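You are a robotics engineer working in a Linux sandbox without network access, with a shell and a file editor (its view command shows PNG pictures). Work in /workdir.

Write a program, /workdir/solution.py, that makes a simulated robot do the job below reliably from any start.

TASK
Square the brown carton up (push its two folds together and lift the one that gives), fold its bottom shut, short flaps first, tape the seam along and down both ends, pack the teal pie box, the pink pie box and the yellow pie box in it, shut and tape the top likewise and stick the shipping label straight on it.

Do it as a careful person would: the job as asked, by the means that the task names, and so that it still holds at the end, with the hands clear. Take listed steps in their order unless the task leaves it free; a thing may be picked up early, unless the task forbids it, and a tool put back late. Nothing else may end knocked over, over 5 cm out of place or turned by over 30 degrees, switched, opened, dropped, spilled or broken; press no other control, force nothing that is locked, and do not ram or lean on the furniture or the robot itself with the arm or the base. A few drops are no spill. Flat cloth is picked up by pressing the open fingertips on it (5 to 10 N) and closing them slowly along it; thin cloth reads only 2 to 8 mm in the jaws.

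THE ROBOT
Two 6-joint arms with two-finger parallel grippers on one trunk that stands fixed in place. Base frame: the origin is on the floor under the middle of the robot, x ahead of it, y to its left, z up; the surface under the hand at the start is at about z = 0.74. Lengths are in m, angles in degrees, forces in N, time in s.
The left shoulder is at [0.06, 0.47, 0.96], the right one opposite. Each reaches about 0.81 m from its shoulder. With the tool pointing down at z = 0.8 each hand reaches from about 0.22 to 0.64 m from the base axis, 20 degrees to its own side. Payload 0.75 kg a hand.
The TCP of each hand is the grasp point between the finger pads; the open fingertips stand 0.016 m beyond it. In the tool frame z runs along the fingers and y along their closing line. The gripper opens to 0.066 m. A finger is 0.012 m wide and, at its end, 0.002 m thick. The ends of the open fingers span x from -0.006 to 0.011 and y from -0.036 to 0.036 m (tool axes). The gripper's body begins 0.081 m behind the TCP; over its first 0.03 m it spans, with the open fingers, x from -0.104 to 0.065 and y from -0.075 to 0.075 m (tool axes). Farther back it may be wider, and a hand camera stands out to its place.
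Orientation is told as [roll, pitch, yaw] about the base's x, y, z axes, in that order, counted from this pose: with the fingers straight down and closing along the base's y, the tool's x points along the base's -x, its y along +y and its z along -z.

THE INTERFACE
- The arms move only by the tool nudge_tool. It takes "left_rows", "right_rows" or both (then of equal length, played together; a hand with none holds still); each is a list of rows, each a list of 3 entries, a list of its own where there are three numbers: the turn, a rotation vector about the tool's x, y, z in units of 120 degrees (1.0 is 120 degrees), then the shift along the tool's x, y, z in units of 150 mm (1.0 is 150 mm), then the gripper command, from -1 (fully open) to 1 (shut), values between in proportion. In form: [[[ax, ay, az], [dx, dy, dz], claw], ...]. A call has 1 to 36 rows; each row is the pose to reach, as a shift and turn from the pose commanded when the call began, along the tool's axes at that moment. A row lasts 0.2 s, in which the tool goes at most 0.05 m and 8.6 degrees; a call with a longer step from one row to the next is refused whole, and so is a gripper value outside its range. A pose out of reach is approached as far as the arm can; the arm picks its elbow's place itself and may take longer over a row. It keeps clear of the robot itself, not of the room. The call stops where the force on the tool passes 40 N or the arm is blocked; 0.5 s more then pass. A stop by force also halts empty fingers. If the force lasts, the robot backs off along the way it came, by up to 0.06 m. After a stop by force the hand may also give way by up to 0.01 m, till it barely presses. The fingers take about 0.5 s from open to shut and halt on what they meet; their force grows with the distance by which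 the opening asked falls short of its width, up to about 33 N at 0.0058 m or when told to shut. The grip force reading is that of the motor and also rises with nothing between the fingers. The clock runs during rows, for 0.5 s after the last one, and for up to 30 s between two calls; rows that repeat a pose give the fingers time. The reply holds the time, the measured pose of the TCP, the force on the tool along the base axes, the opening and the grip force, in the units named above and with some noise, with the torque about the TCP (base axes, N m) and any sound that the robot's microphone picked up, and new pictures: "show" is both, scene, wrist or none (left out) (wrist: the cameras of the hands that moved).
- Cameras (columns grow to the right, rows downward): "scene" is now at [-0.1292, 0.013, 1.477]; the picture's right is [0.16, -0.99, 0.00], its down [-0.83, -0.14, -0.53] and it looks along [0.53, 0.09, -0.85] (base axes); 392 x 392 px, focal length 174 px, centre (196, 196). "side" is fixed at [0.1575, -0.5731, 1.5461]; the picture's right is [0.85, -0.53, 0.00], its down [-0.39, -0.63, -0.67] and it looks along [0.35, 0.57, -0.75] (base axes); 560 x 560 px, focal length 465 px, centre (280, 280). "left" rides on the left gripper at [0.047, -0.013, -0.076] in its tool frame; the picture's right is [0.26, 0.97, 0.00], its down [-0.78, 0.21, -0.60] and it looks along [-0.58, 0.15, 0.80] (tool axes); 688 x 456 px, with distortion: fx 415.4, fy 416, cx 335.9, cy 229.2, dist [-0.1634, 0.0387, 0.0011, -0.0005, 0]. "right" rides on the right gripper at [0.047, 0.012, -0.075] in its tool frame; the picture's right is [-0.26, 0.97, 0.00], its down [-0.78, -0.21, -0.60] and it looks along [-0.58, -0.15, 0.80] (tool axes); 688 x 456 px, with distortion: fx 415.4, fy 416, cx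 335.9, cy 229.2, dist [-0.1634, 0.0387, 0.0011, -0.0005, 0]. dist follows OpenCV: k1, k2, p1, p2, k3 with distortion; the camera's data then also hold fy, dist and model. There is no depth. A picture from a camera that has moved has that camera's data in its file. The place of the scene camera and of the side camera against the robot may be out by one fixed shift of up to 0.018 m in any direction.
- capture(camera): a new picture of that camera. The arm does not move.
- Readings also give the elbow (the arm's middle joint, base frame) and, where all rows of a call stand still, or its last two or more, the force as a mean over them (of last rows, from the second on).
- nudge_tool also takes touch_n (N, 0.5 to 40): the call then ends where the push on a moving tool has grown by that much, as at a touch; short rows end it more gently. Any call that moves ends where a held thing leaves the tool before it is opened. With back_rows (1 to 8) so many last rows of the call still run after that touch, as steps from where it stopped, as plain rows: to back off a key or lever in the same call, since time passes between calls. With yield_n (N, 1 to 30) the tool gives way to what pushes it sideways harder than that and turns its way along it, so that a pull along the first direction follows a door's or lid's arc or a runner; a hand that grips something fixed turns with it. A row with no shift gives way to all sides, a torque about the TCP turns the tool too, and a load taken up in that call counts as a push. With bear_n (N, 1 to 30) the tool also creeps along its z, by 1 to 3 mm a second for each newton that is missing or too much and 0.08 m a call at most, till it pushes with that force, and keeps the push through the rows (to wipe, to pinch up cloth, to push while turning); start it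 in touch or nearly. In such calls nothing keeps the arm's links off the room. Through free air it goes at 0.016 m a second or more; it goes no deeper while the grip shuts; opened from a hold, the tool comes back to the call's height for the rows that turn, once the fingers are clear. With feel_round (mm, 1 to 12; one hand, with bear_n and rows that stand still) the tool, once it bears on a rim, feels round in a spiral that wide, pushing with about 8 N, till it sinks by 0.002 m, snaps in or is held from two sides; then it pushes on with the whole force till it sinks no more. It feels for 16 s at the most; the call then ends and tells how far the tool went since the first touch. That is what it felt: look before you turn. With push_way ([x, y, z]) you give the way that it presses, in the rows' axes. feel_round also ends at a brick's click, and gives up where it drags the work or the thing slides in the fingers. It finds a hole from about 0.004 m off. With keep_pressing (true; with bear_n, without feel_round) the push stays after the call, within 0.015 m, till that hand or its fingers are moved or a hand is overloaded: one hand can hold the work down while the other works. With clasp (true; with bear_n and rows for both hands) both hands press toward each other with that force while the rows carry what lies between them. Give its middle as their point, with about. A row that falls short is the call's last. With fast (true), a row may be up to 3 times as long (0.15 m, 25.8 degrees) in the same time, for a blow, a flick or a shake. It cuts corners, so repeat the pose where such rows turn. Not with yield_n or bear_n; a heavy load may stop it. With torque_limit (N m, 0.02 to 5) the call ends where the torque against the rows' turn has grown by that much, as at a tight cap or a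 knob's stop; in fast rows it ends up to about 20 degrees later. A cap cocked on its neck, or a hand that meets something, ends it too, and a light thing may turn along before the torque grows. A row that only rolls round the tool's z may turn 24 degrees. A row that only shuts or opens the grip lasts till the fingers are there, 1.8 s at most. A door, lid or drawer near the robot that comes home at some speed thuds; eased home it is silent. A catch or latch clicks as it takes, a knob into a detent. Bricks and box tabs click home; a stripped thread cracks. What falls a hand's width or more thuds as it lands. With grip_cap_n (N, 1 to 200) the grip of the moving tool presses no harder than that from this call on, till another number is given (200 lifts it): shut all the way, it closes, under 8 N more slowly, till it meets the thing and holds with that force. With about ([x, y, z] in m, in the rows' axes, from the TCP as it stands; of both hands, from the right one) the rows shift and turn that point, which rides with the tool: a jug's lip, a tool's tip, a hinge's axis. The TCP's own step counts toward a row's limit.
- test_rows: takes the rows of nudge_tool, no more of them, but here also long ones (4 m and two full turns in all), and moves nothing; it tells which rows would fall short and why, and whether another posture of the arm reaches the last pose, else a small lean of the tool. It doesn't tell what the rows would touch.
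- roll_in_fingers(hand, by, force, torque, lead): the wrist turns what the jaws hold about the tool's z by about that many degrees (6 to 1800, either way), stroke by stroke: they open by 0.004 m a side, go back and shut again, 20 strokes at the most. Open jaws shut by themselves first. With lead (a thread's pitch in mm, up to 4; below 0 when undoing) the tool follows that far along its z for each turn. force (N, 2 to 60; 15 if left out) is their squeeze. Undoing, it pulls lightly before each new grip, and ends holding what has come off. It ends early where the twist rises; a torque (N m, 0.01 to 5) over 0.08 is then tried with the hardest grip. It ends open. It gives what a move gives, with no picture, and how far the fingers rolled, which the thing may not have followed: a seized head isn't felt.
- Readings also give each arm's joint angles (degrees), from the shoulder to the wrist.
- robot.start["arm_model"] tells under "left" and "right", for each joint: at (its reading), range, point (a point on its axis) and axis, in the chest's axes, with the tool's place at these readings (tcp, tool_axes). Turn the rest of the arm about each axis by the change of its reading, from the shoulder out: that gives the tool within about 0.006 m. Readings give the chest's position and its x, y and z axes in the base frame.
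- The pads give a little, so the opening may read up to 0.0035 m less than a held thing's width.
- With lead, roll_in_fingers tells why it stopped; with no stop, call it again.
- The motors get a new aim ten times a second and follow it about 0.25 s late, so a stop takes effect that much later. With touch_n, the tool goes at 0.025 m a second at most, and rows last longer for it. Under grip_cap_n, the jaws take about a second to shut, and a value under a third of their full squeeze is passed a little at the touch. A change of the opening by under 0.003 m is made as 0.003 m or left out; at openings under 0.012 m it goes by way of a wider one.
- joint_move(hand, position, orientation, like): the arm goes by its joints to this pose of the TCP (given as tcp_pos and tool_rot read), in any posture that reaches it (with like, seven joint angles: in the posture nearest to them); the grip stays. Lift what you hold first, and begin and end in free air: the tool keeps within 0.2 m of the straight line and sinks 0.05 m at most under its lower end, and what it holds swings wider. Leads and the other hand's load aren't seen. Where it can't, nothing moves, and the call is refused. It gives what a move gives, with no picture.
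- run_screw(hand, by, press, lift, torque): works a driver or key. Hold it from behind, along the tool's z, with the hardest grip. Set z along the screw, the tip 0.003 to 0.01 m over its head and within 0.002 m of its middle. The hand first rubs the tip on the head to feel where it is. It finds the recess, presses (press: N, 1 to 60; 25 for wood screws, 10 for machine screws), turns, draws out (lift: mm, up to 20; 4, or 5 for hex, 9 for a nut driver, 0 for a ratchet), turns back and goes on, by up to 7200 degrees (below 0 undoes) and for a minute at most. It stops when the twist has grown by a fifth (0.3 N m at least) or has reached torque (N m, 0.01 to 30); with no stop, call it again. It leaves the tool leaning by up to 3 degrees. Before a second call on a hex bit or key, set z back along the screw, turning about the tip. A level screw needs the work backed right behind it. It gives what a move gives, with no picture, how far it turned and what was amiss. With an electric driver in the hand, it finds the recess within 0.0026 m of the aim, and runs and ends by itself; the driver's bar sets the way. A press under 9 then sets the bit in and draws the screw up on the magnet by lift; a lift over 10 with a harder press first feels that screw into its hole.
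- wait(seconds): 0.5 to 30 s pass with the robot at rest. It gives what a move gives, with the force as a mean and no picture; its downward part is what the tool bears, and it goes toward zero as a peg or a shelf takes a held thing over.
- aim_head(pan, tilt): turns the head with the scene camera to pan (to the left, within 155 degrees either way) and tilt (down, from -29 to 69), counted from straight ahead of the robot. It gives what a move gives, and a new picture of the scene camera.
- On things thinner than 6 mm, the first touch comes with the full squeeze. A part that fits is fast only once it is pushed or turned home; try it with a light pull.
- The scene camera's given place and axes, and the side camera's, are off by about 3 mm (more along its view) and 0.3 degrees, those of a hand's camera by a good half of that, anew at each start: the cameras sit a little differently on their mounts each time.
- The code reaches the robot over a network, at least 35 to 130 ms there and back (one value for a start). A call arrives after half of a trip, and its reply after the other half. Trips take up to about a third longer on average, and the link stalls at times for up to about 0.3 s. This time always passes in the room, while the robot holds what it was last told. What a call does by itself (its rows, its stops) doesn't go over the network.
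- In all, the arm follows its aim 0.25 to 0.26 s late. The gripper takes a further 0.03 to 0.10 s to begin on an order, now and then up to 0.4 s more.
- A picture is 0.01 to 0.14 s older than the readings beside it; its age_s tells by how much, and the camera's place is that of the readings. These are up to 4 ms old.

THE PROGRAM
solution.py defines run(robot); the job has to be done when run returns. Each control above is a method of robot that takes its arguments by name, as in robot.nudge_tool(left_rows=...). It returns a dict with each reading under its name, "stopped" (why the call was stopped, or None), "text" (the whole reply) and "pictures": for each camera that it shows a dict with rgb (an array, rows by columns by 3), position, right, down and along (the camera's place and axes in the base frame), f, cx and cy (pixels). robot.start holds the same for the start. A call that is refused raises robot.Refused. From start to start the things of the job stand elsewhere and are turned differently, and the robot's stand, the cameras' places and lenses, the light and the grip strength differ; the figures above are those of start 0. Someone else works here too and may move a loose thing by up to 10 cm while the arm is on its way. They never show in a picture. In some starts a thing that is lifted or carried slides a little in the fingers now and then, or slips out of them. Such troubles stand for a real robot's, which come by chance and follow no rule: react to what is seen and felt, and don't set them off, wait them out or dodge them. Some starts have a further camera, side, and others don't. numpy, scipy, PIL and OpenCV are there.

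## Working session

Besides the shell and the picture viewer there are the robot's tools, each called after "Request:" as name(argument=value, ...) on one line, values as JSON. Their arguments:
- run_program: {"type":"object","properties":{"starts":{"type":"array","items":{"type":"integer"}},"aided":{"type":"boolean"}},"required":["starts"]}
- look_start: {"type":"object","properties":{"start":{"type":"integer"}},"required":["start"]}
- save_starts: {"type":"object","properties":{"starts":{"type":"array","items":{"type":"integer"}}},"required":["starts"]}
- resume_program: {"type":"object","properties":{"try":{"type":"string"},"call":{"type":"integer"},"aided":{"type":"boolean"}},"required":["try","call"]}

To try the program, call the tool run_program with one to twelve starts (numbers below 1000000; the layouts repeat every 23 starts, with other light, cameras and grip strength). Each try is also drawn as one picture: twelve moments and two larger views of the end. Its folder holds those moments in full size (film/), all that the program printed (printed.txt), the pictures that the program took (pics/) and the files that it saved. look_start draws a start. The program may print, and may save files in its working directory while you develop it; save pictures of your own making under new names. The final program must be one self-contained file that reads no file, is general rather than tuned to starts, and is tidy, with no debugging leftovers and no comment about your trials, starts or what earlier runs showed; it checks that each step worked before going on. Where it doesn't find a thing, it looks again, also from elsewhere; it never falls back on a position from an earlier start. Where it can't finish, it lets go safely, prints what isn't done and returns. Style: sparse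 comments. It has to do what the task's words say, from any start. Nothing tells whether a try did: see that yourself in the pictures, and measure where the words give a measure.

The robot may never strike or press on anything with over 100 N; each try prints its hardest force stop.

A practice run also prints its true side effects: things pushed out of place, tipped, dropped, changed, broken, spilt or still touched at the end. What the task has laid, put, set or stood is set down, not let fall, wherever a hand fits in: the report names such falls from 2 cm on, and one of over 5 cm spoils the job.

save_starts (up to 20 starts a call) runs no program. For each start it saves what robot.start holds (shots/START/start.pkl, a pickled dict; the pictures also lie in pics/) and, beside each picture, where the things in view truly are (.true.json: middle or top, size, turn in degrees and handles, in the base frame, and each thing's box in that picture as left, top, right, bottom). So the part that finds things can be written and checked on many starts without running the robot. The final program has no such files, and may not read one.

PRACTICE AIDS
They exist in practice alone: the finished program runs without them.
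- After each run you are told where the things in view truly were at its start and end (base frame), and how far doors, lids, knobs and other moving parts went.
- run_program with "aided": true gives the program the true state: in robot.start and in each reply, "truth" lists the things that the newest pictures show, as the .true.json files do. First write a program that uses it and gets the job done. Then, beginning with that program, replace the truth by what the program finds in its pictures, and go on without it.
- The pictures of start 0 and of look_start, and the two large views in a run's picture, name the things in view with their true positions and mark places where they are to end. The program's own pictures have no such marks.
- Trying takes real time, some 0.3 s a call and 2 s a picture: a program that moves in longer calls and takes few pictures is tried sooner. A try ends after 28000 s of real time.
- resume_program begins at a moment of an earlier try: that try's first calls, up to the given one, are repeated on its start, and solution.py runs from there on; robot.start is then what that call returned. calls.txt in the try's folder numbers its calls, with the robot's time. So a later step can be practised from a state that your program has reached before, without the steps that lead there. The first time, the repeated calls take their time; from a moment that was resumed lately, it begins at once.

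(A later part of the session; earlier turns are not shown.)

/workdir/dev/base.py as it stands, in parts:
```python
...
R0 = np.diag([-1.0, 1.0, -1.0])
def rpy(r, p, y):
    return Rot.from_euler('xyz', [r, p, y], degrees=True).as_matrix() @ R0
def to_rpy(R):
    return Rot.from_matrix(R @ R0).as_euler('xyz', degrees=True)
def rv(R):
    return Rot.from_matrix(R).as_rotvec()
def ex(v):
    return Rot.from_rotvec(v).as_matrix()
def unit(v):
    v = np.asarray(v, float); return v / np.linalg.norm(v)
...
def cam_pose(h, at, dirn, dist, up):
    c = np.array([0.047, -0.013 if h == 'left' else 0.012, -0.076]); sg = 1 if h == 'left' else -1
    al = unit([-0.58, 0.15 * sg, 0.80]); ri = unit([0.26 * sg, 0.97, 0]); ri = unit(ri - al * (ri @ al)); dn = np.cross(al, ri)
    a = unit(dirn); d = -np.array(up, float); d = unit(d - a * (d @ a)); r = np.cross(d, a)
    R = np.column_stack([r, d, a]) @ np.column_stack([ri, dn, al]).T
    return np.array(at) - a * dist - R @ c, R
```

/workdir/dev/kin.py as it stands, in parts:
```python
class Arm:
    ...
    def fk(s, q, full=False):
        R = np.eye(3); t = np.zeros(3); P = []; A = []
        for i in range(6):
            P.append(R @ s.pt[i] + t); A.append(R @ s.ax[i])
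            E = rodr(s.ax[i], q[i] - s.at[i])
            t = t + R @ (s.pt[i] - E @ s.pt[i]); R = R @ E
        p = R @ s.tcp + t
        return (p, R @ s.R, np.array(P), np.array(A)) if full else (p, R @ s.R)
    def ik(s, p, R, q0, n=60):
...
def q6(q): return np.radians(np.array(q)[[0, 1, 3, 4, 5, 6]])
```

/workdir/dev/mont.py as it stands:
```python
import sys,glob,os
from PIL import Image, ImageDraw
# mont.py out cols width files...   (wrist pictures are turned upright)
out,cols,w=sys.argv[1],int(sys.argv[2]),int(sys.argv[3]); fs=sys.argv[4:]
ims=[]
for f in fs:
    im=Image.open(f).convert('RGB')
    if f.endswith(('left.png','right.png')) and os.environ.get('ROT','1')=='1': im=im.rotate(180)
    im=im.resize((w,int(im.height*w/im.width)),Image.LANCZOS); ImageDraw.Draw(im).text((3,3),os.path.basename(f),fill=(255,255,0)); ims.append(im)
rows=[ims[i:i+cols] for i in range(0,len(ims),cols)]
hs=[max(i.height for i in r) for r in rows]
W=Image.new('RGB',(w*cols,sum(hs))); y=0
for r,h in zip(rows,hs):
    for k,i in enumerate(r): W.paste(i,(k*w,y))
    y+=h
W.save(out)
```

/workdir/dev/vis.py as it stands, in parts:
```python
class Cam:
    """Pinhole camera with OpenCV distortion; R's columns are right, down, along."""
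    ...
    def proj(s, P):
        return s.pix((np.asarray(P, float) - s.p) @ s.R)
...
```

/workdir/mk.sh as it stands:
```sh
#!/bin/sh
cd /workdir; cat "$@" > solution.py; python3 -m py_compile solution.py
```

View /tmp/m.png

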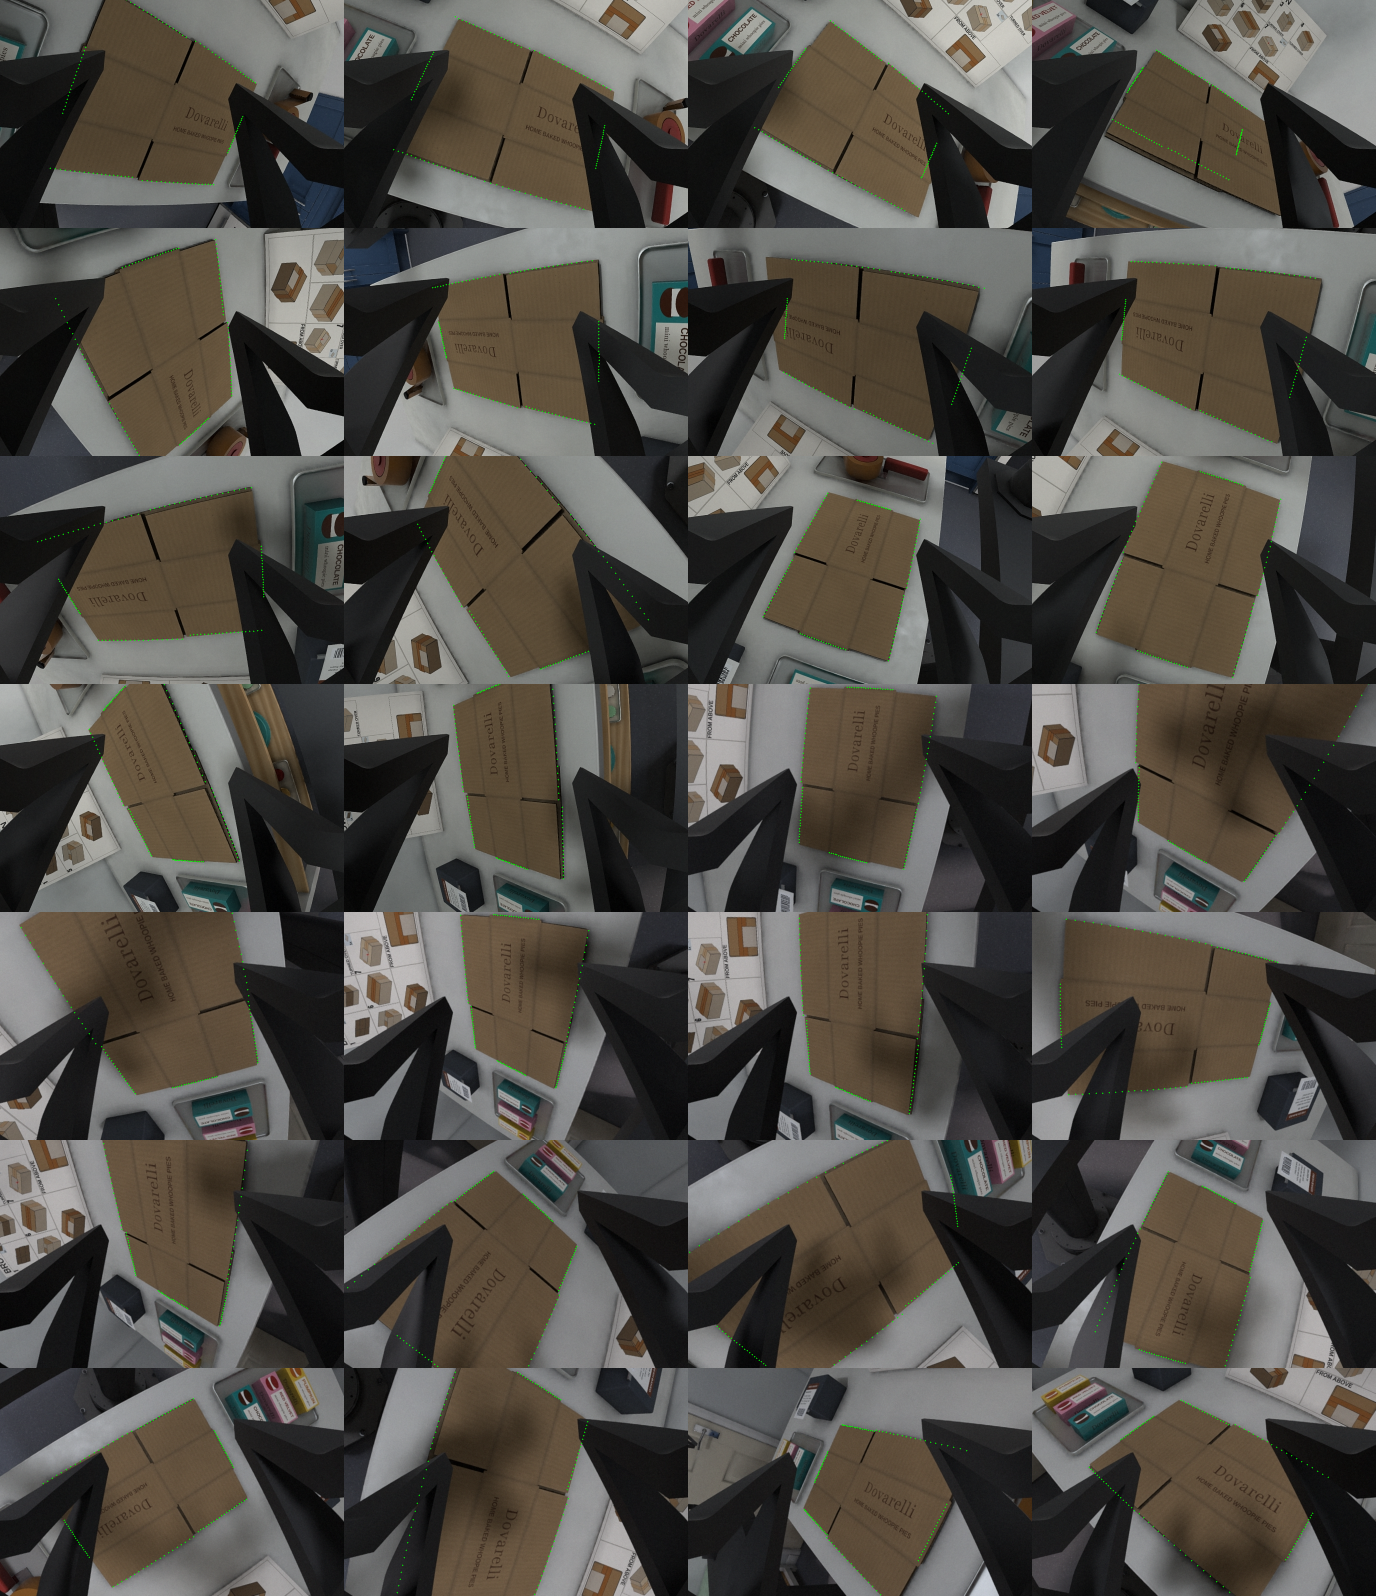

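```bash
cd /workdir; cat > dev/cal2.py <<'E'
import sys
for f in ('base','kin','vis'): exec(open(f'dev/{f}.py').read())
from scipy.optimize import least_squares
def model(g):
    # edges: a,b,normal,kind ; g: long flap reach, short flap reach, slot y, left end, right end, flap end L, flap end R
    E=[]
    for sg in (-1,1):
        X=lambda d:0.465+sg*d
        E.append(([X(g[0]),-0.31,0.7525],[X(g[0]),-0.118,0.7525],[sg,0,0],0))
        E.append(([X(g[0]),-0.10,0.7415],[X(g[0]),0.03,0.7415],[sg,0,0],2))
        E.append(([X(g[1]),-0.10,0.750],[X(g[1]),0.03,0.748],[sg,0,0],3))
        E.append(([X(0.06),g[2],0.752],[X(0.115),g[2],0.752],[0,1,0],1))
        E.append(([X(0.06),g[5],0.745],[X(0.115),g[5],0.745],[0,1,0],0))
        E.append(([X(0.06),g[6],0.750],[X(0.115),g[6],0.750],[0,-1,0],0))
    E.append(([0.425,g[3],0.745],[0.505,g[3],0.745],[0,1,0],0))
    E.append(([0.425,g[4],0.750],[0.505,g[4],0.750],[0,-1,0],0))
    P=[];T=[];N=[];K=[]
    for a,b,n,k in E:
        a,b=np.array(a),np.array(b)
        for t in np.linspace(0,1,10): P.append(a+(b-a)*t); T.append(unit(b-a)); N.append(n); K.append(k)
    return map(np.array,(P,T,N,K))
G0=np.array([0.1265,0.1225,-0.108,0.04,-0.32,0.037,-0.317])
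def measure(c,g,W):
    im=cv2.GaussianBlur(c.rgb.astype(np.float32),(0,0),0.8)+4
    br=(im[...,0]-im[...,2])/im.sum(-1); L=np.log(im.sum(-1)); B=im[...,2]
    dark=(im.max(-1)<52).astype(np.uint8); dark=cv2.morphologyEx(dark,cv2.MORPH_OPEN,np.ones((11,11))); dark=cv2.dilate(dark,np.ones((9,9))).astype(np.float32)
    P,T,N,K=model(g)
    u=c.proj(P); t=c.proj(P+T*0.002)-u; n=np.c_[-t[:,1],t[:,0]]; n/=np.linalg.norm(n,axis=1)[:,None]
    n*=np.sign(((c.proj(P+N*0.002)-u)*n).sum(1))[:,None]
    k=np.arange(-W-4,W+4.1,0.25); S=u[:,None]+n[:,None]*k[None,:,None]
    v=bil(br,S); l=bil(L,S); bb=bil(B,S)
    gb=(v[:,:-32]-v[:,32:]); ge=(bb[:,20:-12]-bb[:,12:-20])/60*(gb>0.05)
    gl=(np.minimum(l[:,:-32],l[:,32:])-cv2.blur(l,(13,1))[:,16:-16])*0.3
    gg=np.where((K==1)[:,None],gl,ge)
    gg*=(bil(dark,S)[:,16:-16]<0.1)*((S[:,16:-16]>5)&(S[:,16:-16]<[682,450])).all(-1)
    i=gg.argmax(1); ok=(gg.max(1)>0.08)&(dark[np.clip(u[:,1],0,455).astype(int),np.clip(u[:,0],0,687).astype(int)]<0.5)
    view=((c.p-P)*N).sum(1)/(c.p-P)[:,2]
    ok&=np.where(K==2,view>0.1,True)&np.where(K==3,view<-0.5,True)&np.where(K==0,view<0.15,True)
    return ok,u+n*k[16:-16][i][:,None],n
def grav(a,q):
    p,R,P,A=a.fk(q,True)
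    ms=[(0.8,(P[1]+P[2])/2,2),(0.7,(P[2]+P[4])/2,3),(0.2,P[4],4),(0.7,(P[5]*2+p)/3,6)]
    return np.array([sum(np.cross(c-P[i],[0,0,-9.81*m])@A[i] for m,c,k in ms if i<k) for i in range(6)])
for run in sys.argv[1:]:
    am,tr,log=pickle.load(open(run+'/cal.pkl','rb'))
    for h in H:
        a=Arm(am[h]); V=[(rd,Cam(pic)) for hh,rd,pic,cmd in log if hh==h]
        Q=[q6(rd[h+'_joint angles']) for rd,c in V]
        base=[(c.p.copy(),c.R.copy()) for rd,c in V]; F0=[a.fk(q) for q in Q]; GT=[grav(a,q) for q in Q]
        if h=='left' and run==sys.argv[1]: print('fk err',[round(1000*np.linalg.norm(F0[i][0]-V[i][0][h+'_tcp_pos']),1) for i in range(14)])
        SG=[np.sign(Q[i]-Q[i-1]) if i else np.zeros(6) for i in range(len(Q))]
        for name,sig in (('offs+cam',[3]*6+[.3]*3+[.002]*3+[1e-6]*12+[1e-6]*3),('+compl',[3]*6+[.3]*3+[.002]*3+[1]*6+[1e-6]*6+[1e-6]*3),('+gravlash',[3]*6+[.3]*3+[.002]*3+[1]*6+[1]*6+[1e-6]*3),('+mount',[3]*6+[3]*3+[.01]*3+[1]*6+[1e-6]*6+[1e-6]*3),('+base',[3]*6+[.3]*3+[.002]*3+[1]*6+[1e-6]*6+[3]*3)):
            sig=np.r_[sig,[0.002]*7]
            def st(x):
                y=x*sig
                for i,(rd,c) in enumerate(V):
                    p1,R1=a.fk(Q[i]+np.radians(y[:6]+y[12:18]*GT[i]+y[18:24]*np.tanh(GT[i]/0.05))); p0,R0_=F0[i]
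                    B=ex(np.radians(y[24:27])); p1=a.pt[0]+B@(p1-a.pt[0]); R1=B@R1
                    D=R1@R0_.T; c.p=p1+D@(base[i][0]-p0)+R1@y[9:12]; c.R=D@base[i][1]@ex(np.radians(y[6:9]))
                return G0+y[-7:]
            if name=='offs+cam': x=np.zeros(len(sig)); Ws=(40,25,12,6,4)
            else: x=x0*sig0/sig*(sig>1e-5); Ws=(6,4)
            for W in Ws:
                g=st(x); M=[measure(c,g,W) for rd,c in V]
                def res(x,split=False):
                    P=next(model(st(x))); r=[((c.proj(P[ok])-m[ok])*n[ok]).sum(1) for (rd,c),(ok,m,n) in zip(V,M)]
                    return r if split else np.r_[np.concatenate(r),x*2]
                x=least_squares(res,x,loss='soft_l1',f_scale=max(W/6,0.7),max_nfev=12).x
            if name=='offs+cam': x0,sig0=x,sig
            r=res(x,True); y=x*sig
            print(run[-2:],h,name,'med %.2f'%np.median(abs(np.concatenate(r))),'dq',y[:6].round(2),'cam',y[6:9].round(2),(y[9:12]*1e3).round(1),'k',y[12:18].round(2),y[18:24].round(2) if name=='+gravlash' else '',y[24:27].round(2) if name=='+base' else '', (y[-7:]*1e3).round(1) if name=='+compl' else '')
E
time python3 dev/cal2.py runs/005_start22 runs/005_start21
```

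```text
fk err [np.float64(0.4), np.float64(1.3), np.float64(0.5), np.float64(0.4), np.float64(0.7), np.float64(0.5), np.float64(0.5), np.float64(0.2), np.float64(0.3), np.float64(0.4), np.float64(0.7), np.float64(0.8), np.float64(0.5), np.float64(0.5)]
22 left offs+cam med 0.26 dq [-0.39 -0.03 -0.22 -0.22  1.79  1.26] cam [0.13 0.14 0.05] [-2.7  1.4  0.3] k [-0.  0.  0.  0.  0. -0.]   
22 left +compl med 0.26 dq [-0.38  0.09 -0.32 -0.22  1.8   1.26] cam [0.19 0.13 0.05] [-3.1  1.6  1. ] k [-0.   -0.03  0.04  0.14  0.08 -0.  ]   [-0.6  0.6 -0.   2.9  1.   2.6  1.4]
22 left +gravlash med 0.25 dq [-0.37  0.09 -0.28 -0.22  1.81  1.25] cam [0.16 0.14 0.05] [-2.8  1.5  0.7] k [ 0.   -0.02  0.03  0.04  0.12 -0.  ] [-0.    0.01 -0.03  0.03 -0.03 -0.  ]  
22 left +mount med 0.25 dq [-0.37  0.02 -0.27 -0.22  1.78  0.75] cam [ 0.2   0.44 -0.37] [-3.9  1.4  2.1] k [ 0.   -0.03  0.04  0.17  0.12 -0.  ]   
22 left +base med 0.25 dq [-0.17  0.39 -0.47 -0.2   1.75  1.35] cam [0.22 0.11 0.04] [-3.3  1.5  1.4] k [ 0.   -0.04  0.07  0.24  0.16 -0.  ]  [-0.11 -0.26  0.17] 
22 right offs+cam med 0.26 dq [ 0.57  0.32 -0.4  -1.32  0.01 -2.37] cam [-0.05  0.05  0.01] [-1.8 -0.2  0. ] k [ 0.  0. -0. -0. -0. -0.]   
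22 right +compl med 0.25 dq [ 0.5   0.09 -0.16 -1.32  0.01 -2.44] cam [-0.    0.03 -0.  ] [-2.1 -0.4  0.6] k [-0.    0.01 -0.03  0.16  0.12  0.  ]   [ 0.3  0.9 -2.6  1.2 -2.9  1.  -2. ]
22 right +gravlash med 0.25 dq [ 0.52  0.08 -0.14 -1.31  0.01 -2.43] cam [ 0.01  0.03 -0.  ] [-2.4 -0.4  0.8] k [-0.    0.01 -0.03  0.24  0.12  0.  ] [-0.    0.01 -0.02 -0.04  0.    0.03]  
22 right +mount med 0.25 dq [ 0.51  0.09 -0.18 -1.32  0.01 -0.26] cam [ 0.01  1.32 -1.75] [-2.1 -2.1  1. ] k [ 0.    0.01 -0.02  0.17  0.12  0.  ]   
22 right +base med 0.24 dq [ 0.27 -0.4  -0.02 -1.28  0.04 -2.35] cam [-0.06  0.02 -0.01] [-2.3 -0.3  0.7] k [ 0.    0.01 -0.03 -0.03  0.   -0.  ]  [-0.44  0.15  0.27] 
21 left offs+cam med 0.26 dq [-1.08 -0.27  0.07  2.87  0.89  0.45] cam [0.1  0.09 0.06] [-2.3 -0.2 -2.1] k [-0. -0. -0.  0.  0.  0.]   
21 left +compl med 0.25 dq [-1.07 -0.57  0.46  2.84  0.85  0.47] cam [0.13 0.09 0.06] [-3.  -0.1 -0.6] k [ 0.    0.01 -0.05  0.16  0.18  0.  ]   [ 0.1  1.5 -2.4  1.7 -1.7  1.3 -1.4]
21 left +gravlash med 0.25 dq [-1.1  -0.49  0.42  2.85  0.85  0.44] cam [0.14 0.09 0.06] [-3.1 -0.1 -0.5] k [-0.    0.   -0.05  0.07  0.16  0.  ] [-0.   -0.05  0.04  0.07  0.04  0.03]  
21 left +mount med 0.25 dq [-1.08 -0.59  0.47  2.84  0.85  0.11] cam [ 0.14  0.31 -0.23] [-3.1 -0.4 -0.7] k [ 0.    0.01 -0.05  0.16  0.18  0.  ]   
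21 left +base med 0.24 dq [-0.56 -1.1   0.68  2.82  0.89  0.38] cam [0.08 0.1  0.05] [-3.1  0.1 -0.5] k [ 0.    0.03 -0.09  0.02  0.07  0.  ]  [0.24 0.29 0.56] 
21 right offs+cam med 0.47 dq [ 0.73  0.29 -0.35  1.39 -1.89  1.22] cam [0.02 0.5  0.78] [ 1.6 -0.2 -3.4] k [0. 0. 0. 0. 0. 0.]   
21 right +compl med 0.36 dq [ 0.36 -0.51  0.18  1.38 -1.93  1.28] cam [0.16 0.54 0.36] [ 1.3 -0.2 -3.7] k [0.   0.06 0.01 0.39 0.18 0.  ]   [0.6 1.1 1.2 5.3 0.4 5.1 1.3]
21 right +gravlash med 0.31 dq [ 0.32 -0.4  -0.01  1.37 -1.9   1.23] cam [0.17 0.52 0.36] [ 1.  -0.2 -3.5] k [0.   0.06 0.06 0.52 0.36 0.  ] [-0.   -0.04 -0.   -0.05 -0.09  0.08]  
21 right +mount med 0.36 dq [ 0.37 -0.47  0.17  1.39 -1.93  0.23] cam [ 0.16 -0.08  1.21] [ 1.5  0.8 -4.3] k [-0.    0.06  0.    0.37  0.17  0.  ]   
21 right +base med 0.32 dq [ 0.24 -1.07  0.36  1.44 -1.89  1.57] cam [0.1  0.63 0.3 ] [ 1.  -0.2 -3.5] k [-0.    0.06 -0.02  0.13  0.03  0.  ]  [-0.62  0.16  0.24] 
real	0m59.367s
user	1m21.473s
sys	0m1.009s
```

```bash
cd /workdir
cat > dev/bot2.py <<'E'
LOG = open('log.txt', 'w')
def log(*a):
    print(*a, file=LOG, flush=True)
DQ = {'left': [-0.39, -0.03, -0.22, -0.22, 1.79, 1.26], 'right': [0.57, 0.32, -0.4, -1.32, 0.01, -2.37]}
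CM = {'left': [-2.7, 1.4, 0.3], 'right': [-1.8, -0.2, 0]}
AM = None
class Bot2:
    def __init__(s, robot, state=None):
        s.r = robot; s.last = robot.start
        if state:
            s.__dict__.update(state); return
        s.arm = {h: Arm(robot.start['arm_model'][h]) for h in H}
        s.dq = {h: np.radians(DQ[h]) for h in H}
        s.cmd = {h: s.read(h) for h in H}
        s.q = {h: q6(s.last[h + '_joint angles']) + s.dq[h] for h in H}
        s.aim = {h: s.pose(h) for h in H}
        s.claw = {h: -1.0 for h in H}
    def read(s, h):
        return np.array(s.last[h + '_tcp_pos']), rpy(*s.last[h + '_tool_rot'])
    def corr(s, h):
        q = q6(s.last[h + '_joint angles']); p0, R0_ = s.arm[h].fk(q); p1, R1 = s.arm[h].fk(q + s.dq[h])
        return p0, p1, R1 @ R0_.T
    def pose(s, h):
        p, R = s.read(h); p0, p1, D = s.corr(h)
        return p1 + D @ (p - p0), D @ R
    def show(s, tag, hs=H):
        for h in hs:
            p, R = s.pose(h); cp, cR = s.aim[h]
            log(tag, 'c%d t%.1f' % (s.n, s.last['t']), h[0], 'p', p.round(3), 'rpy', to_rpy(R).round(), 'dp', ((p - cp) * 1000).round(1), 'dR', np.degrees(rv(R @ cR.T)).round(1), 'F', s.last[h + '_wrist_force'], 'w', s.last[h + '_width'], 'g', s.last[h + '_grasp_force'], 'q', np.degrees(q6(s.last[h + '_joint angles'])).round().astype(int), s.last['stopped'] or '')
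    n = 0
    def play(s, paths, **kw):
        n = max(len(p) for p in paths.values())
        paths = {h: p + [p[-1]] * (n - len(p)) for h, p in paths.items()}
        for i in range(0, n, 36):
            rows = {}; end = {}
            for h, path in paths.items():
                cp, cR = s.cmd[h]; q = s.q[h]; rr = []
                for p, R, c in path[i:i + 36]:
                    q, e = s.arm[h].ik(p, R, q)
                    if e > 0.002: log('UNREACH', h, p, to_rpy(R).round(), round(e, 4), np.degrees(q).round())
                    mp, mR = s.arm[h].fk(q - s.dq[h])
                    rr.append([(np.degrees(rv(cR.T @ mR)) / 120).tolist(), (cR.T @ (mp - cp) / 0.15).tolist(), float(c)])
                rows[h + '_rows'] = rr; end[h] = (q, (mp, mR), (p, R), c)
            s.last = s.r.nudge_tool(**rows, **kw); s.n += 1
            extra = [l for l in s.last['text'].split('\n') if not l.startswith(('left', 'right', 'chest', 'head', 't:', 'pictures'))]
            if extra: log('TEXT', extra)
            for h, (q, m, a, c) in end.items():
                s.q[h], s.cmd[h], s.aim[h], s.claw[h] = q, m, a, c
            if s.last['stopped']:
                log('STOP', s.last['stopped'])
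                for h in end: s.sync(h)
                return False
        return True
    def sync(s, h):
        s.cmd[h] = s.read(h); s.aim[h] = s.pose(h); s.q[h] = q6(s.last[h + '_joint angles']) + s.dq[h]
    def line(s, a, b, c, n):
        w = rv(a[1].T @ b[1])
        return [(a[0] + (b[0] - a[0]) * k / n, a[1] @ ex(w * k / n), c) for k in range(1, n + 1)]
    def go(s, step=0.04, turn=7.5, hold=0, kw={}, **t):
        n = 1; T = {}
        for h, v in t.items():
            cp, cR = s.aim[h]
            p = cp if v[0] is None else np.array(v[0], float); R = cR if len(v) < 2 or v[1] is None else v[1]
            T[h] = (p, R, s.claw[h] if len(v) < 3 else v[2])
            n = max(n, int(np.ceil(np.linalg.norm(p - cp) / step)), int(np.ceil(np.degrees(np.linalg.norm(rv(cR.T @ R))) / turn)))
        return s.play({h: s.line(s.aim[h], v[:2], v[2], n) + [v] * hold for h, v in T.items()}, **kw)
    def cap(s, cam, tag=None):
        r = s.r.capture(camera=cam); s.rep = r; s.n += 1
        c = Cam(r['pictures'][cam])
        if cam in H:
            p0, p1, D = s.corr(cam); c.p = p1 + D @ (c.p - p0) + s.pose(cam)[1] @ np.array(CM[cam]) / 1000; c.R = D @ c.R
        if tag: pickle.dump((c.__dict__, r.get('truth'), {h: s.pose(h) for h in H}), open('%s.pkl' % tag, 'wb'))
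        return c
    def truth(s, *keys, rep=None):
        for t in (rep or s.last).get('truth', []):
            if any(k in t['name'] for k in keys):
                log('  T', t['name'].replace('brown carton', 'C'), *[t[k] for k in ('centre', 'top', 'now') if k in t], *['%s %s' % (k, t[k]) for k in ('yaw', 'tilt') if k in t])
def op(w): return float(np.clip(1 - 2 * w / 0.066, -1, 1))
E
cat > dev/e3.py <<'E'
def run(robot):
    b = Bot2(robot)
    b.go(left=([0.35,0.40,1.05],rpy(0,0,0)), right=([0.40,-0.45,1.0],rpy(0,0,0)))
    T=[0.62,-0.48,0.77]
    views=[([0.52,-0.47,0.77],[0.0,0,-1],0.30,[-1,0,0]),([0.61,-0.48,0.79],[0.1,0,-1],0.17,[-1,0,0]),(T,[0.2,-0.6,-0.7],0.19,[0,1,0]),(T,[0.3,-0.8,-0.45],0.19,[0,1,0]),
           (T,[0.2,0.6,-0.7],0.19,[0,-1,0]),([0.45,-0.48,0.77],[0.2,0.6,-0.7],0.22,[0,-1,0]),([0.45,-0.48,0.77],[0.2,-0.6,-0.7],0.22,[0,1,0])]
    for i,(at,d,dist,up) in enumerate(views):
        p,R=cam_pose('right',at,d,dist,up)
        b.go(right=(b.aim['right'][0]*[1,1,0]+[0,0,0.95],)); b.go(right=([p[0],p[1],0.95],R)); b.go(right=([p[0],p[1],max(p[2],0.83)],R),hold=1); b.show('v',['right']); b.cap('right','g%d'%i)
    for t in b.rep['truth']: log(t)
E
./mk.sh dev/base.py dev/kin.py dev/vis.py dev/bot2.py dev/e3.py
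```

```text
(no output)
```

Request:
run_program(starts=[22], aided=true)

```text
start 22: the program crashed; ended at 6 s after 4 calls; force stops 0; side effects: none; picture: runs/006_start22/film.png
truly, at the start (base frame, m): brown carton middle [0.465, -0.065, 0.742], turned -90.0 degrees; pie box middle [0.43, 0.125, 0.762], turned 0.0 degrees; brown carton inside top [0.42, -0.065, 0.818], turned -90.0 degrees; pie box middle [0.43, 0.205, 0.762], turned 0.0 degrees; pie box middle [0.43, 0.285, 0.762], turned 0.0 degrees; shipping label middle [0.62, 0.16, 0.815], turned -90.0 degrees; order tray middle [0.43, 0.205, 0.745], turned -90.0 degrees; brown carton left bottom flap middle [0.38, -0.035, 0.748], turned to 0.0 degrees (shut 90.0, open 0.0); brown carton front bottom flap middle [0.376, -0.065, 0.742], turned to 0.0 degrees (shut 90.0, open 0.0); brown carton back bottom flap middle [0.376, -0.215, 0.751], turned to 0.0 degrees (shut 90.0, open 0.0); brown carton left wall middle [0.465, -0.035, 0.748], turned to 2.0 degrees (shut 90.0, open 0.0); brown carton right bottom flap middle [0.38, -0.245, 0.744], turned to -0.0 degrees (shut 90.0, open 0.0); brown carton back wall middle [0.465, -0.215, 0.751], turned to 178.0 degrees (shut 90.0, open 0.0); brown carton right wall middle [0.465, -0.245, 0.744], turned to 2.0 degrees (shut 90.0, open 0.0); label feeder middle [0.646, 0.16, 0.777], turned -90.0 degrees; brown carton left top flap middle [0.55, -0.035, 0.748], turned to 0.0 degrees (shut 90.0, open 0.0)
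truly, at the end (base frame, m): brown carton middle [0.465, -0.065, 0.742], turned -90.0 degrees; pie box middle [0.43, 0.125, 0.762], turned 0.0 degrees; brown carton inside top [0.42, -0.065, 0.818], turned -90.0 degrees; pie box middle [0.43, 0.205, 0.762], turned 0.0 degrees; pie box middle [0.43, 0.285, 0.762], turned 0.0 degrees; shipping label middle [0.62, 0.16, 0.815], turned -90.0 degrees; red tape gun middle [0.499, -0.47, 0.773], turned 0.0 degrees; tool tray middle [0.5, -0.47, 0.745], turned -90.0 degrees; brown carton right top flap middle [0.55, -0.245, 0.744], turned to -0.0 degrees (shut 90.0, open 0.0); brown carton right wall middle [0.465, -0.245, 0.744], turned to 2.0 degrees (shut 90.0, open 0.0); brown carton back top flap middle [0.554, -0.215, 0.751], turned to 0.0 degrees (shut 90.0, open 0.0); brown carton back wall middle [0.465, -0.215, 0.751], turned to 178.0 degrees (shut 90.0, open 0.0); brown carton right bottom flap middle [0.38, -0.245, 0.744], turned to -0.0 degrees (shut 90.0, open 0.0); brown carton back bottom flap middle [0.376, -0.215, 0.751], turned to 0.0 degrees (shut 90.0, open 0.0); order tray middle [0.43, 0.205, 0.745], turned -90.0 degrees; leaflet middle [0.844, -0.19, 0.873], turned -90.0 degrees
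truly, parts that move: brown carton left bottom flap turns from 90 (shut) to 0 (open) degrees: 0 at the start, 0 to 0 on the way, 0 at the end; brown carton front bottom flap turns from 90 (shut) to 0 (open) degrees: 0 at the start, 0 to 0 on the way, 0 at the end; brown carton back bottom flap turns from 90 (shut) to 0 (open) degrees: 0 at the start, 0 to 0 on the way, 0 at the end; brown carton left wall turns from 90 (shut) to 0 (open) degrees: 2 at the start, 2 to 2 on the way, 2 at the end; brown carton right bottom flap turns from 90 (shut) to 0 (open) degrees: -0 at the start, -0 to -0 on the way, -0 at the end; brown carton back wall turns from 90 (shut) to 0 (open) degrees: 178 at the start, 178 to 178 on the way, 178 at the end; brown carton right wall turns from 90 (shut) to 0 (open) degrees: 2 at the start, 2 to 2 on the way, 2 at the end; brown carton left top flap turns from 90 (shut) to 0 (open) degrees: 0 at the start, 0 to 0 on the way, 0 at the end
Traceback (most recent call last):
  File "solution.py", line 207, in run
    b.go(right=(b.aim['right'][0]*[1,1,0]+[0,0,0.95],)); b.go(right=([p[0],p[1],0.95],R)); b.go(right=([p[0],p[1],max(p[2],0.83)],R),hold=1); b.show('v',['right']); b.cap('right','g%d'%i)
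                                                                                           ~~~~^^^^^^^^^^^^^^^^^^^^^^^^^^^^^^^^^^^^^^^^^^^^^
  File "solution.py", line 186, in go
    return s.play({h: s.line(s.aim[h], v[:2], v[2], n) + [v] * hold for h, v in T.items()}, **kw)
           ~~~~~~^^^^^^^^^^^^^^^^^^^^^^^^^^^^^^^^^^^^^^^^^^^^^^^^^^^^^^^^^^^^^^^^^^^^^^^^^^^^^^^^
  File "solution.py", line 164, in play
    s.last = s.r.nudge_tool(**rows, **kw); s.n += 1
             ~~~~~~~~~~~~~~^^^^^^^^^^^^^^
Refused: row 1 steps farther than a row can; nothing moved
```

```bash
cd /workdir; cat runs/006_start22/log.txt | cut -c1-250; cat runs/006_start22/calls.txt
```

```text
UNREACH right [ 0.5133 -0.4699  0.95  ] [11. 35. 18.] 0.017 [  0.  52.  35.  -0. 126. -15.]
UNREACH right [ 0.5133 -0.4699  0.9801] [11. 35. 18.] 0.0741 [  0.  58.  16.  -0. 126. -15.]
UNREACH right [ 0.5133 -0.4699  0.9801] [11. 35. 18.] 0.0812 [  0.  60.  13.  -0. 126. -15.]
1 2.6 s nudge_tool
2 3.5 s nudge_tool
3 5.5 s nudge_tool
```

```bash
cd /workdir; cat > dev/kin.py <<'E'
def rz(t): c, s = np.cos(t), np.sin(t); return np.array([[c, -s, 0], [s, c, 0], [0, 0, 1]])
def ry(t): c, s = np.cos(t), np.sin(t); return np.array([[c, 0, s], [0, 1, 0], [-s, 0, c]])
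def rx(t): c, s = np.cos(t), np.sin(t); return np.array([[1, 0, 0], [0, c, -s], [0, s, c]])
def q6(q): return np.radians(np.array(q)[[0, 1, 3, 4, 5, 6]])
def wrap(a): return (a + np.pi) % (2 * np.pi) - np.pi
class Arm:
    def __init__(s, m, chest=(0, 0, 0.96)):
        s.rng = q6(m['range']); s.sg = np.sign(m['axis'][0][2]); s.sh = np.array(m['point'][1]) + chest
        s.up = np.array([0.05955, 0, 0.3]); s.fore = 0.3; s.hand = 0.1998
    def fk(s, q, full=False):
        A = rz(s.sg * q[0]) @ ry(q[1]); el = s.sh + A @ s.up
        B = A @ ry(q[2]); w = el + B[:, 2] * s.fore
        R = B @ rz(s.sg * q[3]) @ ry(q[4]) @ rz(s.sg * q[5])
        p = w + R[:, 2] * s.hand
        return (p, R, el, w) if full else (p, R)
    def ik(s, p, R, near):
        """Returns the joints and the margin to the nearest limit (rad; below 0 when out of reach)."""
        d = p - R[:, 2] * s.hand - s.sh; r = np.hypot(d[0], d[1]); L = np.hypot(r, d[2])
        a = np.linalg.norm(s.up); bend = np.arctan2(s.up[0], s.up[2])
        c = (L * L - a * a - s.fore ** 2) / (2 * a * s.fore); e = np.arccos(np.clip(c, -1, 1))
        az = np.arctan2(d[1], d[0])
        q2 = np.arctan2(r, d[2]) - np.arctan2(s.fore * np.sin(e), a + s.fore * np.cos(e)) - bend; q3 = e + bend
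        W = (rz(az) @ ry(q2 + q3)).T @ R
        q5 = np.arccos(np.clip(W[2, 2], -1, 1)); best = None
        for f in (1, -1):
            q4 = np.arctan2(f * W[1, 2], f * W[0, 2]); V = (rz(q4) @ ry(f * q5)).T @ W
            q = np.array([s.sg * az, q2, q3, s.sg * q4, f * q5, s.sg * np.arctan2(V[1, 0], V[0, 0])])
            q[[3, 5]] = near[[3, 5]] + wrap(q[[3, 5]] - near[[3, 5]])
            k = np.abs(q - near)[3:].sum()
            if best is None or k < best[0]: best = (k, q)
        q = best[1]
        return q, min((q - s.rng[:, 0]).min(), (s.rng[:, 1] - q).min(), e if c < 1 else (1 - c) * 5)
E
python3 - <<'E'
import re
s=open('dev/bot2.py').read()
s=s.replace("if e > 0.002: log(","if e < 0: log(")
open('dev/bot2.py','w').write(s)
E
cat > dev/dry.py <<'E'
# dry run of solution.py with an ideal robot
import pickle,sys,os,copy,numpy as np
from scipy.spatial.transform import Rotation as Rot
os.makedirs('/tmp/dry',exist_ok=True); src=open('/workdir/solution.py').read(); st=pickle.load(open('/workdir/shots/%s/start.pkl'%(sys.argv[1] if len(sys.argv)>1 else 22),'rb')); os.chdir('/tmp/dry')
G={}; exec(src,G); K={'np':np}; exec(open('/workdir/dev/base.py').read()+open('/workdir/dev/kin.py').read(),K)
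class Fake:
    class Refused(Exception): pass
    def __init__(s):
        st['truth']=[]; s.start=st; s.d=dict(st); s.d['text']=''; s.arm={h:K['Arm'](st['arm_model'][h]) for h in('left','right')}
    def nudge_tool(s,**k):
        d=s.d=dict(s.d)
        for h in('left','right'):
            if h+'_rows' not in k: continue
            p0=np.array(d[h+'_tcp_pos']); R0=K['rpy'](*d[h+'_tool_rot']); q=K['q6'](d[h+'_joint angles']); lp,lR=p0,R0
            for i,(a,t,c) in enumerate(k[h+'_rows']):
                p=p0+R0@np.array(t)*.15; R=R0@K['ex'](np.radians(np.array(a)*120)); qn,m=s.arm[h].ik(p,R,q)
                if np.linalg.norm(p-lp)>.05 or np.degrees(np.linalg.norm(K['rv'](lR.T@R)))>8.6: print('STEP',h,i,p.round(3),np.linalg.norm(p-lp),np.degrees(np.linalg.norm(K['rv'](lR.T@R))))
                if abs(qn-q).max()>.45: print('JUMP',h,i,p.round(3),np.degrees(qn).round())
                q=qn; lp,lR=p,R
            d[h+'_tcp_pos']=p.tolist(); d[h+'_tool_rot']=K['to_rpy'](R).tolist(); d[h+'_joint angles']=np.degrees(np.insert(q,2,0)).tolist()
        return d
    def capture(s,camera): return s.d
    def wait(s,seconds): return s.d
    def aim_head(s,pan,tilt): return s.d
G['run'](Fake())
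os.system('grep UNREACH log.txt | head -20')
E
cat > dev/e3.py <<'E'
def run(robot):
    b = Bot2(robot)
    b.go(left=([0.35,0.40,1.05],rpy(0,0,0)), right=([0.40,-0.45,1.0],rpy(0,0,0)))
    T=[0.62,-0.48,0.77]
    views=[([0.50,-0.47,0.77],[0.15,0,-1],0.28,[-1,0,0]),([0.61,-0.48,0.79],[0.3,0,-1],0.17,[-1,0,0]),(T,[0.2,-0.6,-0.7],0.19,[0,1,0]),(T,[0.3,-0.8,-0.45],0.19,[0,1,0]),([0.45,-0.48,0.77],[0.2,-0.6,-0.7],0.22,[0,1,0]),([0.50,-0.47,0.77],[0.5,0,-1],0.25,[-1,0,0]),
           (T,[0.2,0.6,-0.7],0.19,[0,-1,0]),([0.45,-0.48,0.77],[0.2,0.6,-0.7],0.22,[0,-1,0])]
    for i,(at,d,dist,up) in enumerate(views):
        p,R=cam_pose('right',at,d,dist,up)
        b.go(right=(b.aim['right'][0]*[1,1,0]+[0,0,0.93],)); b.go(right=([p[0],p[1],0.93],R)); b.go(right=([p[0],p[1],max(p[2],0.84)],R),hold=1); b.show('v',['right']); b.cap('right','g%d'%i)
    for t in b.rep['truth']: log(t)
    b.go(right=([0.4,-0.4,0.95],)); b.go(right=([0.4,-0.4,1.0],rpy(0,0,0)))
    p,R=cam_pose('right',[0.42,0.06,1.0],[0,1,0],0.33,[0,0,1]); b.go(right=(p,R))
    for i,(yaw,c) in enumerate(((0,-1),(-45,-1),(-90,-1),(-90,1),(-180,1))):
        b.go(left=([0.42,0.06,0.93],rpy(0,0,yaw),c),hold=3); b.show('h'); b.cap('right','h%d'%i)
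        if i==3: b.cap('left','closed')
E
./mk.sh dev/base.py dev/kin.py dev/vis.py dev/bot2.py dev/e3.py; python3 dev/dry.py
```

```text
UNREACH right [ 0.5805 -0.4799  0.93  ] [ 5. 19. 16.] -0.1397 [ -1.  64.  11.  -1. 125. -16.]
UNREACH right [ 0.5805 -0.4799  0.93  ] [ 5. 19. 16.] -0.1397 [ -1.  64.  11.  -1. 125. -16.]
JUMP right 2 [ 0.576 -0.481  0.93 ] [ -1.  63.  12.   1. 125. -14.]
```

```bash
cd /workdir; sed -i 's/\[0.61,-0.48,0.79\],\[0.3,0,-1\]/[0.61,-0.48,0.79],[0.5,0,-1]/' dev/e3.py; ./mk.sh dev/base.py dev/kin.py dev/vis.py dev/bot2.py dev/e3.py; python3 dev/dry.py
```

```text
(no output)
```

Request:
run_program(starts=[22], aided=true)

```text
start 22: the program ran to its end; ended at 61 s after 47 calls; force stops 0; side effects: none; picture: runs/007_start22/film.png
truly, at the start (base frame, m): brown carton middle [0.465, -0.065, 0.742], turned -90.0 degrees; pie box middle [0.43, 0.125, 0.762], turned 0.0 degrees; brown carton inside top [0.42, -0.065, 0.818], turned -90.0 degrees; pie box middle [0.43, 0.205, 0.762], turned 0.0 degrees; pie box middle [0.43, 0.285, 0.762], turned 0.0 degrees; shipping label middle [0.62, 0.16, 0.815], turned -90.0 degrees; order tray middle [0.43, 0.205, 0.745], turned -90.0 degrees; brown carton left bottom flap middle [0.38, -0.035, 0.748], turned to 0.0 degrees (shut 90.0, open 0.0); brown carton front bottom flap middle [0.376, -0.065, 0.742], turned to 0.0 degrees (shut 90.0, open 0.0); brown carton back bottom flap middle [0.376, -0.215, 0.751], turned to 0.0 degrees (shut 90.0, open 0.0); brown carton left wall middle [0.465, -0.035, 0.748], turned to 2.0 degrees (shut 90.0, open 0.0); brown carton right bottom flap middle [0.38, -0.245, 0.744], turned to -0.0 degrees (shut 90.0, open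 0.0); brown carton back wall middle [0.465, -0.215, 0.751], turned to 178.0 degrees (shut 90.0, open 0.0); brown carton right wall middle [0.465, -0.245, 0.744], turned to 2.0 degrees (shut 90.0, open 0.0); label feeder middle [0.646, 0.16, 0.777], turned -90.0 degrees; brown carton left top flap middle [0.55, -0.035, 0.748], turned to 0.0 degrees (shut 90.0, open 0.0)
truly, at the end (base frame, m): brown carton middle [0.465, -0.065, 0.742], turned -90.0 degrees; pie box middle [0.43, 0.125, 0.762], turned 0.0 degrees; brown carton inside top [0.42, -0.065, 0.818], turned -90.0 degrees; pie box middle [0.43, 0.205, 0.762], turned 0.0 degrees; pie box middle [0.43, 0.285, 0.762], turned 0.0 degrees; shipping label middle [0.62, 0.16, 0.815], turned -90.0 degrees; brown carton left bottom flap middle [0.38, -0.035, 0.748], turned to 0.0 degrees (shut 90.0, open 0.0); brown carton left wall middle [0.465, -0.035, 0.748], turned to 2.0 degrees (shut 90.0, open 0.0); brown carton front bottom flap middle [0.376, -0.065, 0.742], turned to 0.0 degrees (shut 90.0, open 0.0); order tray middle [0.43, 0.205, 0.745], turned -90.0 degrees; brown carton left top flap middle [0.55, -0.035, 0.748], turned to 0.0 degrees (shut 90.0, open 0.0); brown carton front top flap middle [0.554, -0.065, 0.742], turned to 0.0 degrees (shut 90.0, open 0.0); brown carton back bottom flap middle [0.376, -0.215, 0.751], turned to 0.0 degrees (shut 90.0, open 0.0); brown carton back wall middle [0.465, -0.215, 0.751], turned to 178.0 degrees (shut 90.0, open 0.0); brown carton right bottom flap middle [0.38, -0.245, 0.744], turned to -0.0 degrees (shut 90.0, open 0.0); brown carton right wall middle [0.465, -0.245, 0.744], turned to 2.0 degrees (shut 90.0, open 0.0)
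truly, parts that move: brown carton left bottom flap turns from 90 (shut) to 0 (open) degrees: 0 at the start, 0 to 0 on the way, 0 at the end; brown carton front bottom flap turns from 90 (shut) to 0 (open) degrees: 0 at the start, 0 to 0 on the way, 0 at the end; brown carton back bottom flap turns from 90 (shut) to 0 (open) degrees: 0 at the start, 0 to 0 on the way, 0 at the end; brown carton left wall turns from 90 (shut) to 0 (open) degrees: 2 at the start, 2 to 2 on the way, 2 at the end; brown carton right bottom flap turns from 90 (shut) to 0 (open) degrees: -0 at the start, -0 to -0 on the way, -0 at the end; brown carton back wall turns from 90 (shut) to 0 (open) degrees: 178 at the start, 178 to 178 on the way, 178 at the end; brown carton right wall turns from 90 (shut) to 0 (open) degrees: 2 at the start, 2 to 2 on the way, 2 at the end; brown carton left top flap turns from 90 (shut) to 0 (open) degrees: 0 at the start, 0 to 0 on the way, 0 at the end
```

```bash
cd /workdir; R=runs/007_start22; grep -i -E "tape|tool|TEXT|STOP|^h" $R/log.txt | cut -c1-220; python3 dev/mont.py /tmp/m.png 2 688 $(ls $R/pics/*right.png | sed -n 2,9p)
```

```text
{'name': 'red tape gun', 'centre': [0.499, -0.47, 0.773], 'size': [0.307, 0.125, 0.058], 'yaw': 0.0, 'tilt': 0, 'foot_top_z': [0.744, 0.802], 'handles': [[0.406, -0.487, 0.773]]}
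{'name': 'tool tray', 'centre': [0.5, -0.47, 0.745], 'size': [0.16, 0.34, 0.011], 'yaw': -90.0, 'tilt': 0, 'foot_top_z': [0.74, 0.751]}
h c37 t50.1 l p [0.419 0.059 0.931] rpy [ 0. -0. -0.] dp [-1.1 -0.8  0.9] dR [ 0.4 -0.  -0.2] F [-9.8, 11.7, -2.7] w 0.0661 g 0.0 q [49 42 50  0 86 48] 
h c37 t50.1 r p [ 0.421 -0.178  1.012] rpy [160.  50.  66.] dp [0.6 2.1 5.6] dR [ 0.4 -0.7  0.1] F [2.2, 0.4, 3.1] w 0.0661 g 0.1 q [ 20  40 111 126 113  17] 
h c39 t52.7 l p [0.42  0.06  0.931] rpy [  0.   0. -45.] dp [-0.  -0.5  0.9] dR [ 0.2 -0.1  0.2] F [-7.4, 8.3, -1.7] w 0.0661 g 0.1 q [49 43 50  0 86  3] 
h c39 t52.7 r p [ 0.421 -0.178  1.012] rpy [160.  50.  66.] dp [0.6 2.1 5.6] dR [ 0.4 -0.7  0.1] F [2.0, -0.1, 2.5] w 0.0661 g 0.0 q [ 20  40 111 126 113  17] 
h c41 t55.1 l p [0.42  0.059 0.93 ] rpy [  0.   0. -90.] dp [ 0.2 -0.9 -0.4] dR [ 0.1 -0.1  0.2] F [5.0, -6.5, 2.7] w 0.0661 g 0.1 q [ 49  43  50   0  86 -42] 
h c41 t55.1 r p [ 0.421 -0.178  1.012] rpy [160.  50.  66.] dp [0.6 2.1 5.6] dR [ 0.4 -0.7  0.1] F [1.5, 0.2, 2.3] w 0.0661 g 0.0 q [ 20  40 111 126 113  17] 
h c43 t56.9 l p [0.42  0.059 0.93 ] rpy [  0.   0. -90.] dp [-0.1 -0.9 -0.4] dR [ 0.1 -0.   0. ] F [-4.3, 4.2, -0.9] w 0.0 g 26.0 q [ 49  43  50   0  86 -42] 
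h c43 t56.9 r p [ 0.421 -0.178  1.012] rpy [160.  50.  66.] dp [0.6 2.1 5.6] dR [ 0.4 -0.7  0.1] F [1.7, 0.9, 2.9] w 0.0661 g 0.0 q [ 20  40 111 126 113  17] 
h c46 t60.6 l p [0.42 0.06 0.93] rpy [  -0.    0. -180.] dp [ 0.3 -0.1  0.1] dR [ 0.2 -0.   0.2] F [-0.5, -0.6, 0.9] w 0.0 g 26.3 q [  49   43   50    0   86 -132] 
h c46 t60.6 r p [ 0.421 -0.178  1.012] rpy [160.  50.  66.] dp [0.6 2.1 5.6] dR [ 0.4 -0.7  0.1] F [2.2, 0.4, 1.3] w 0.0661 g 0.1 q [ 20  40 111 126 113  17] 
```

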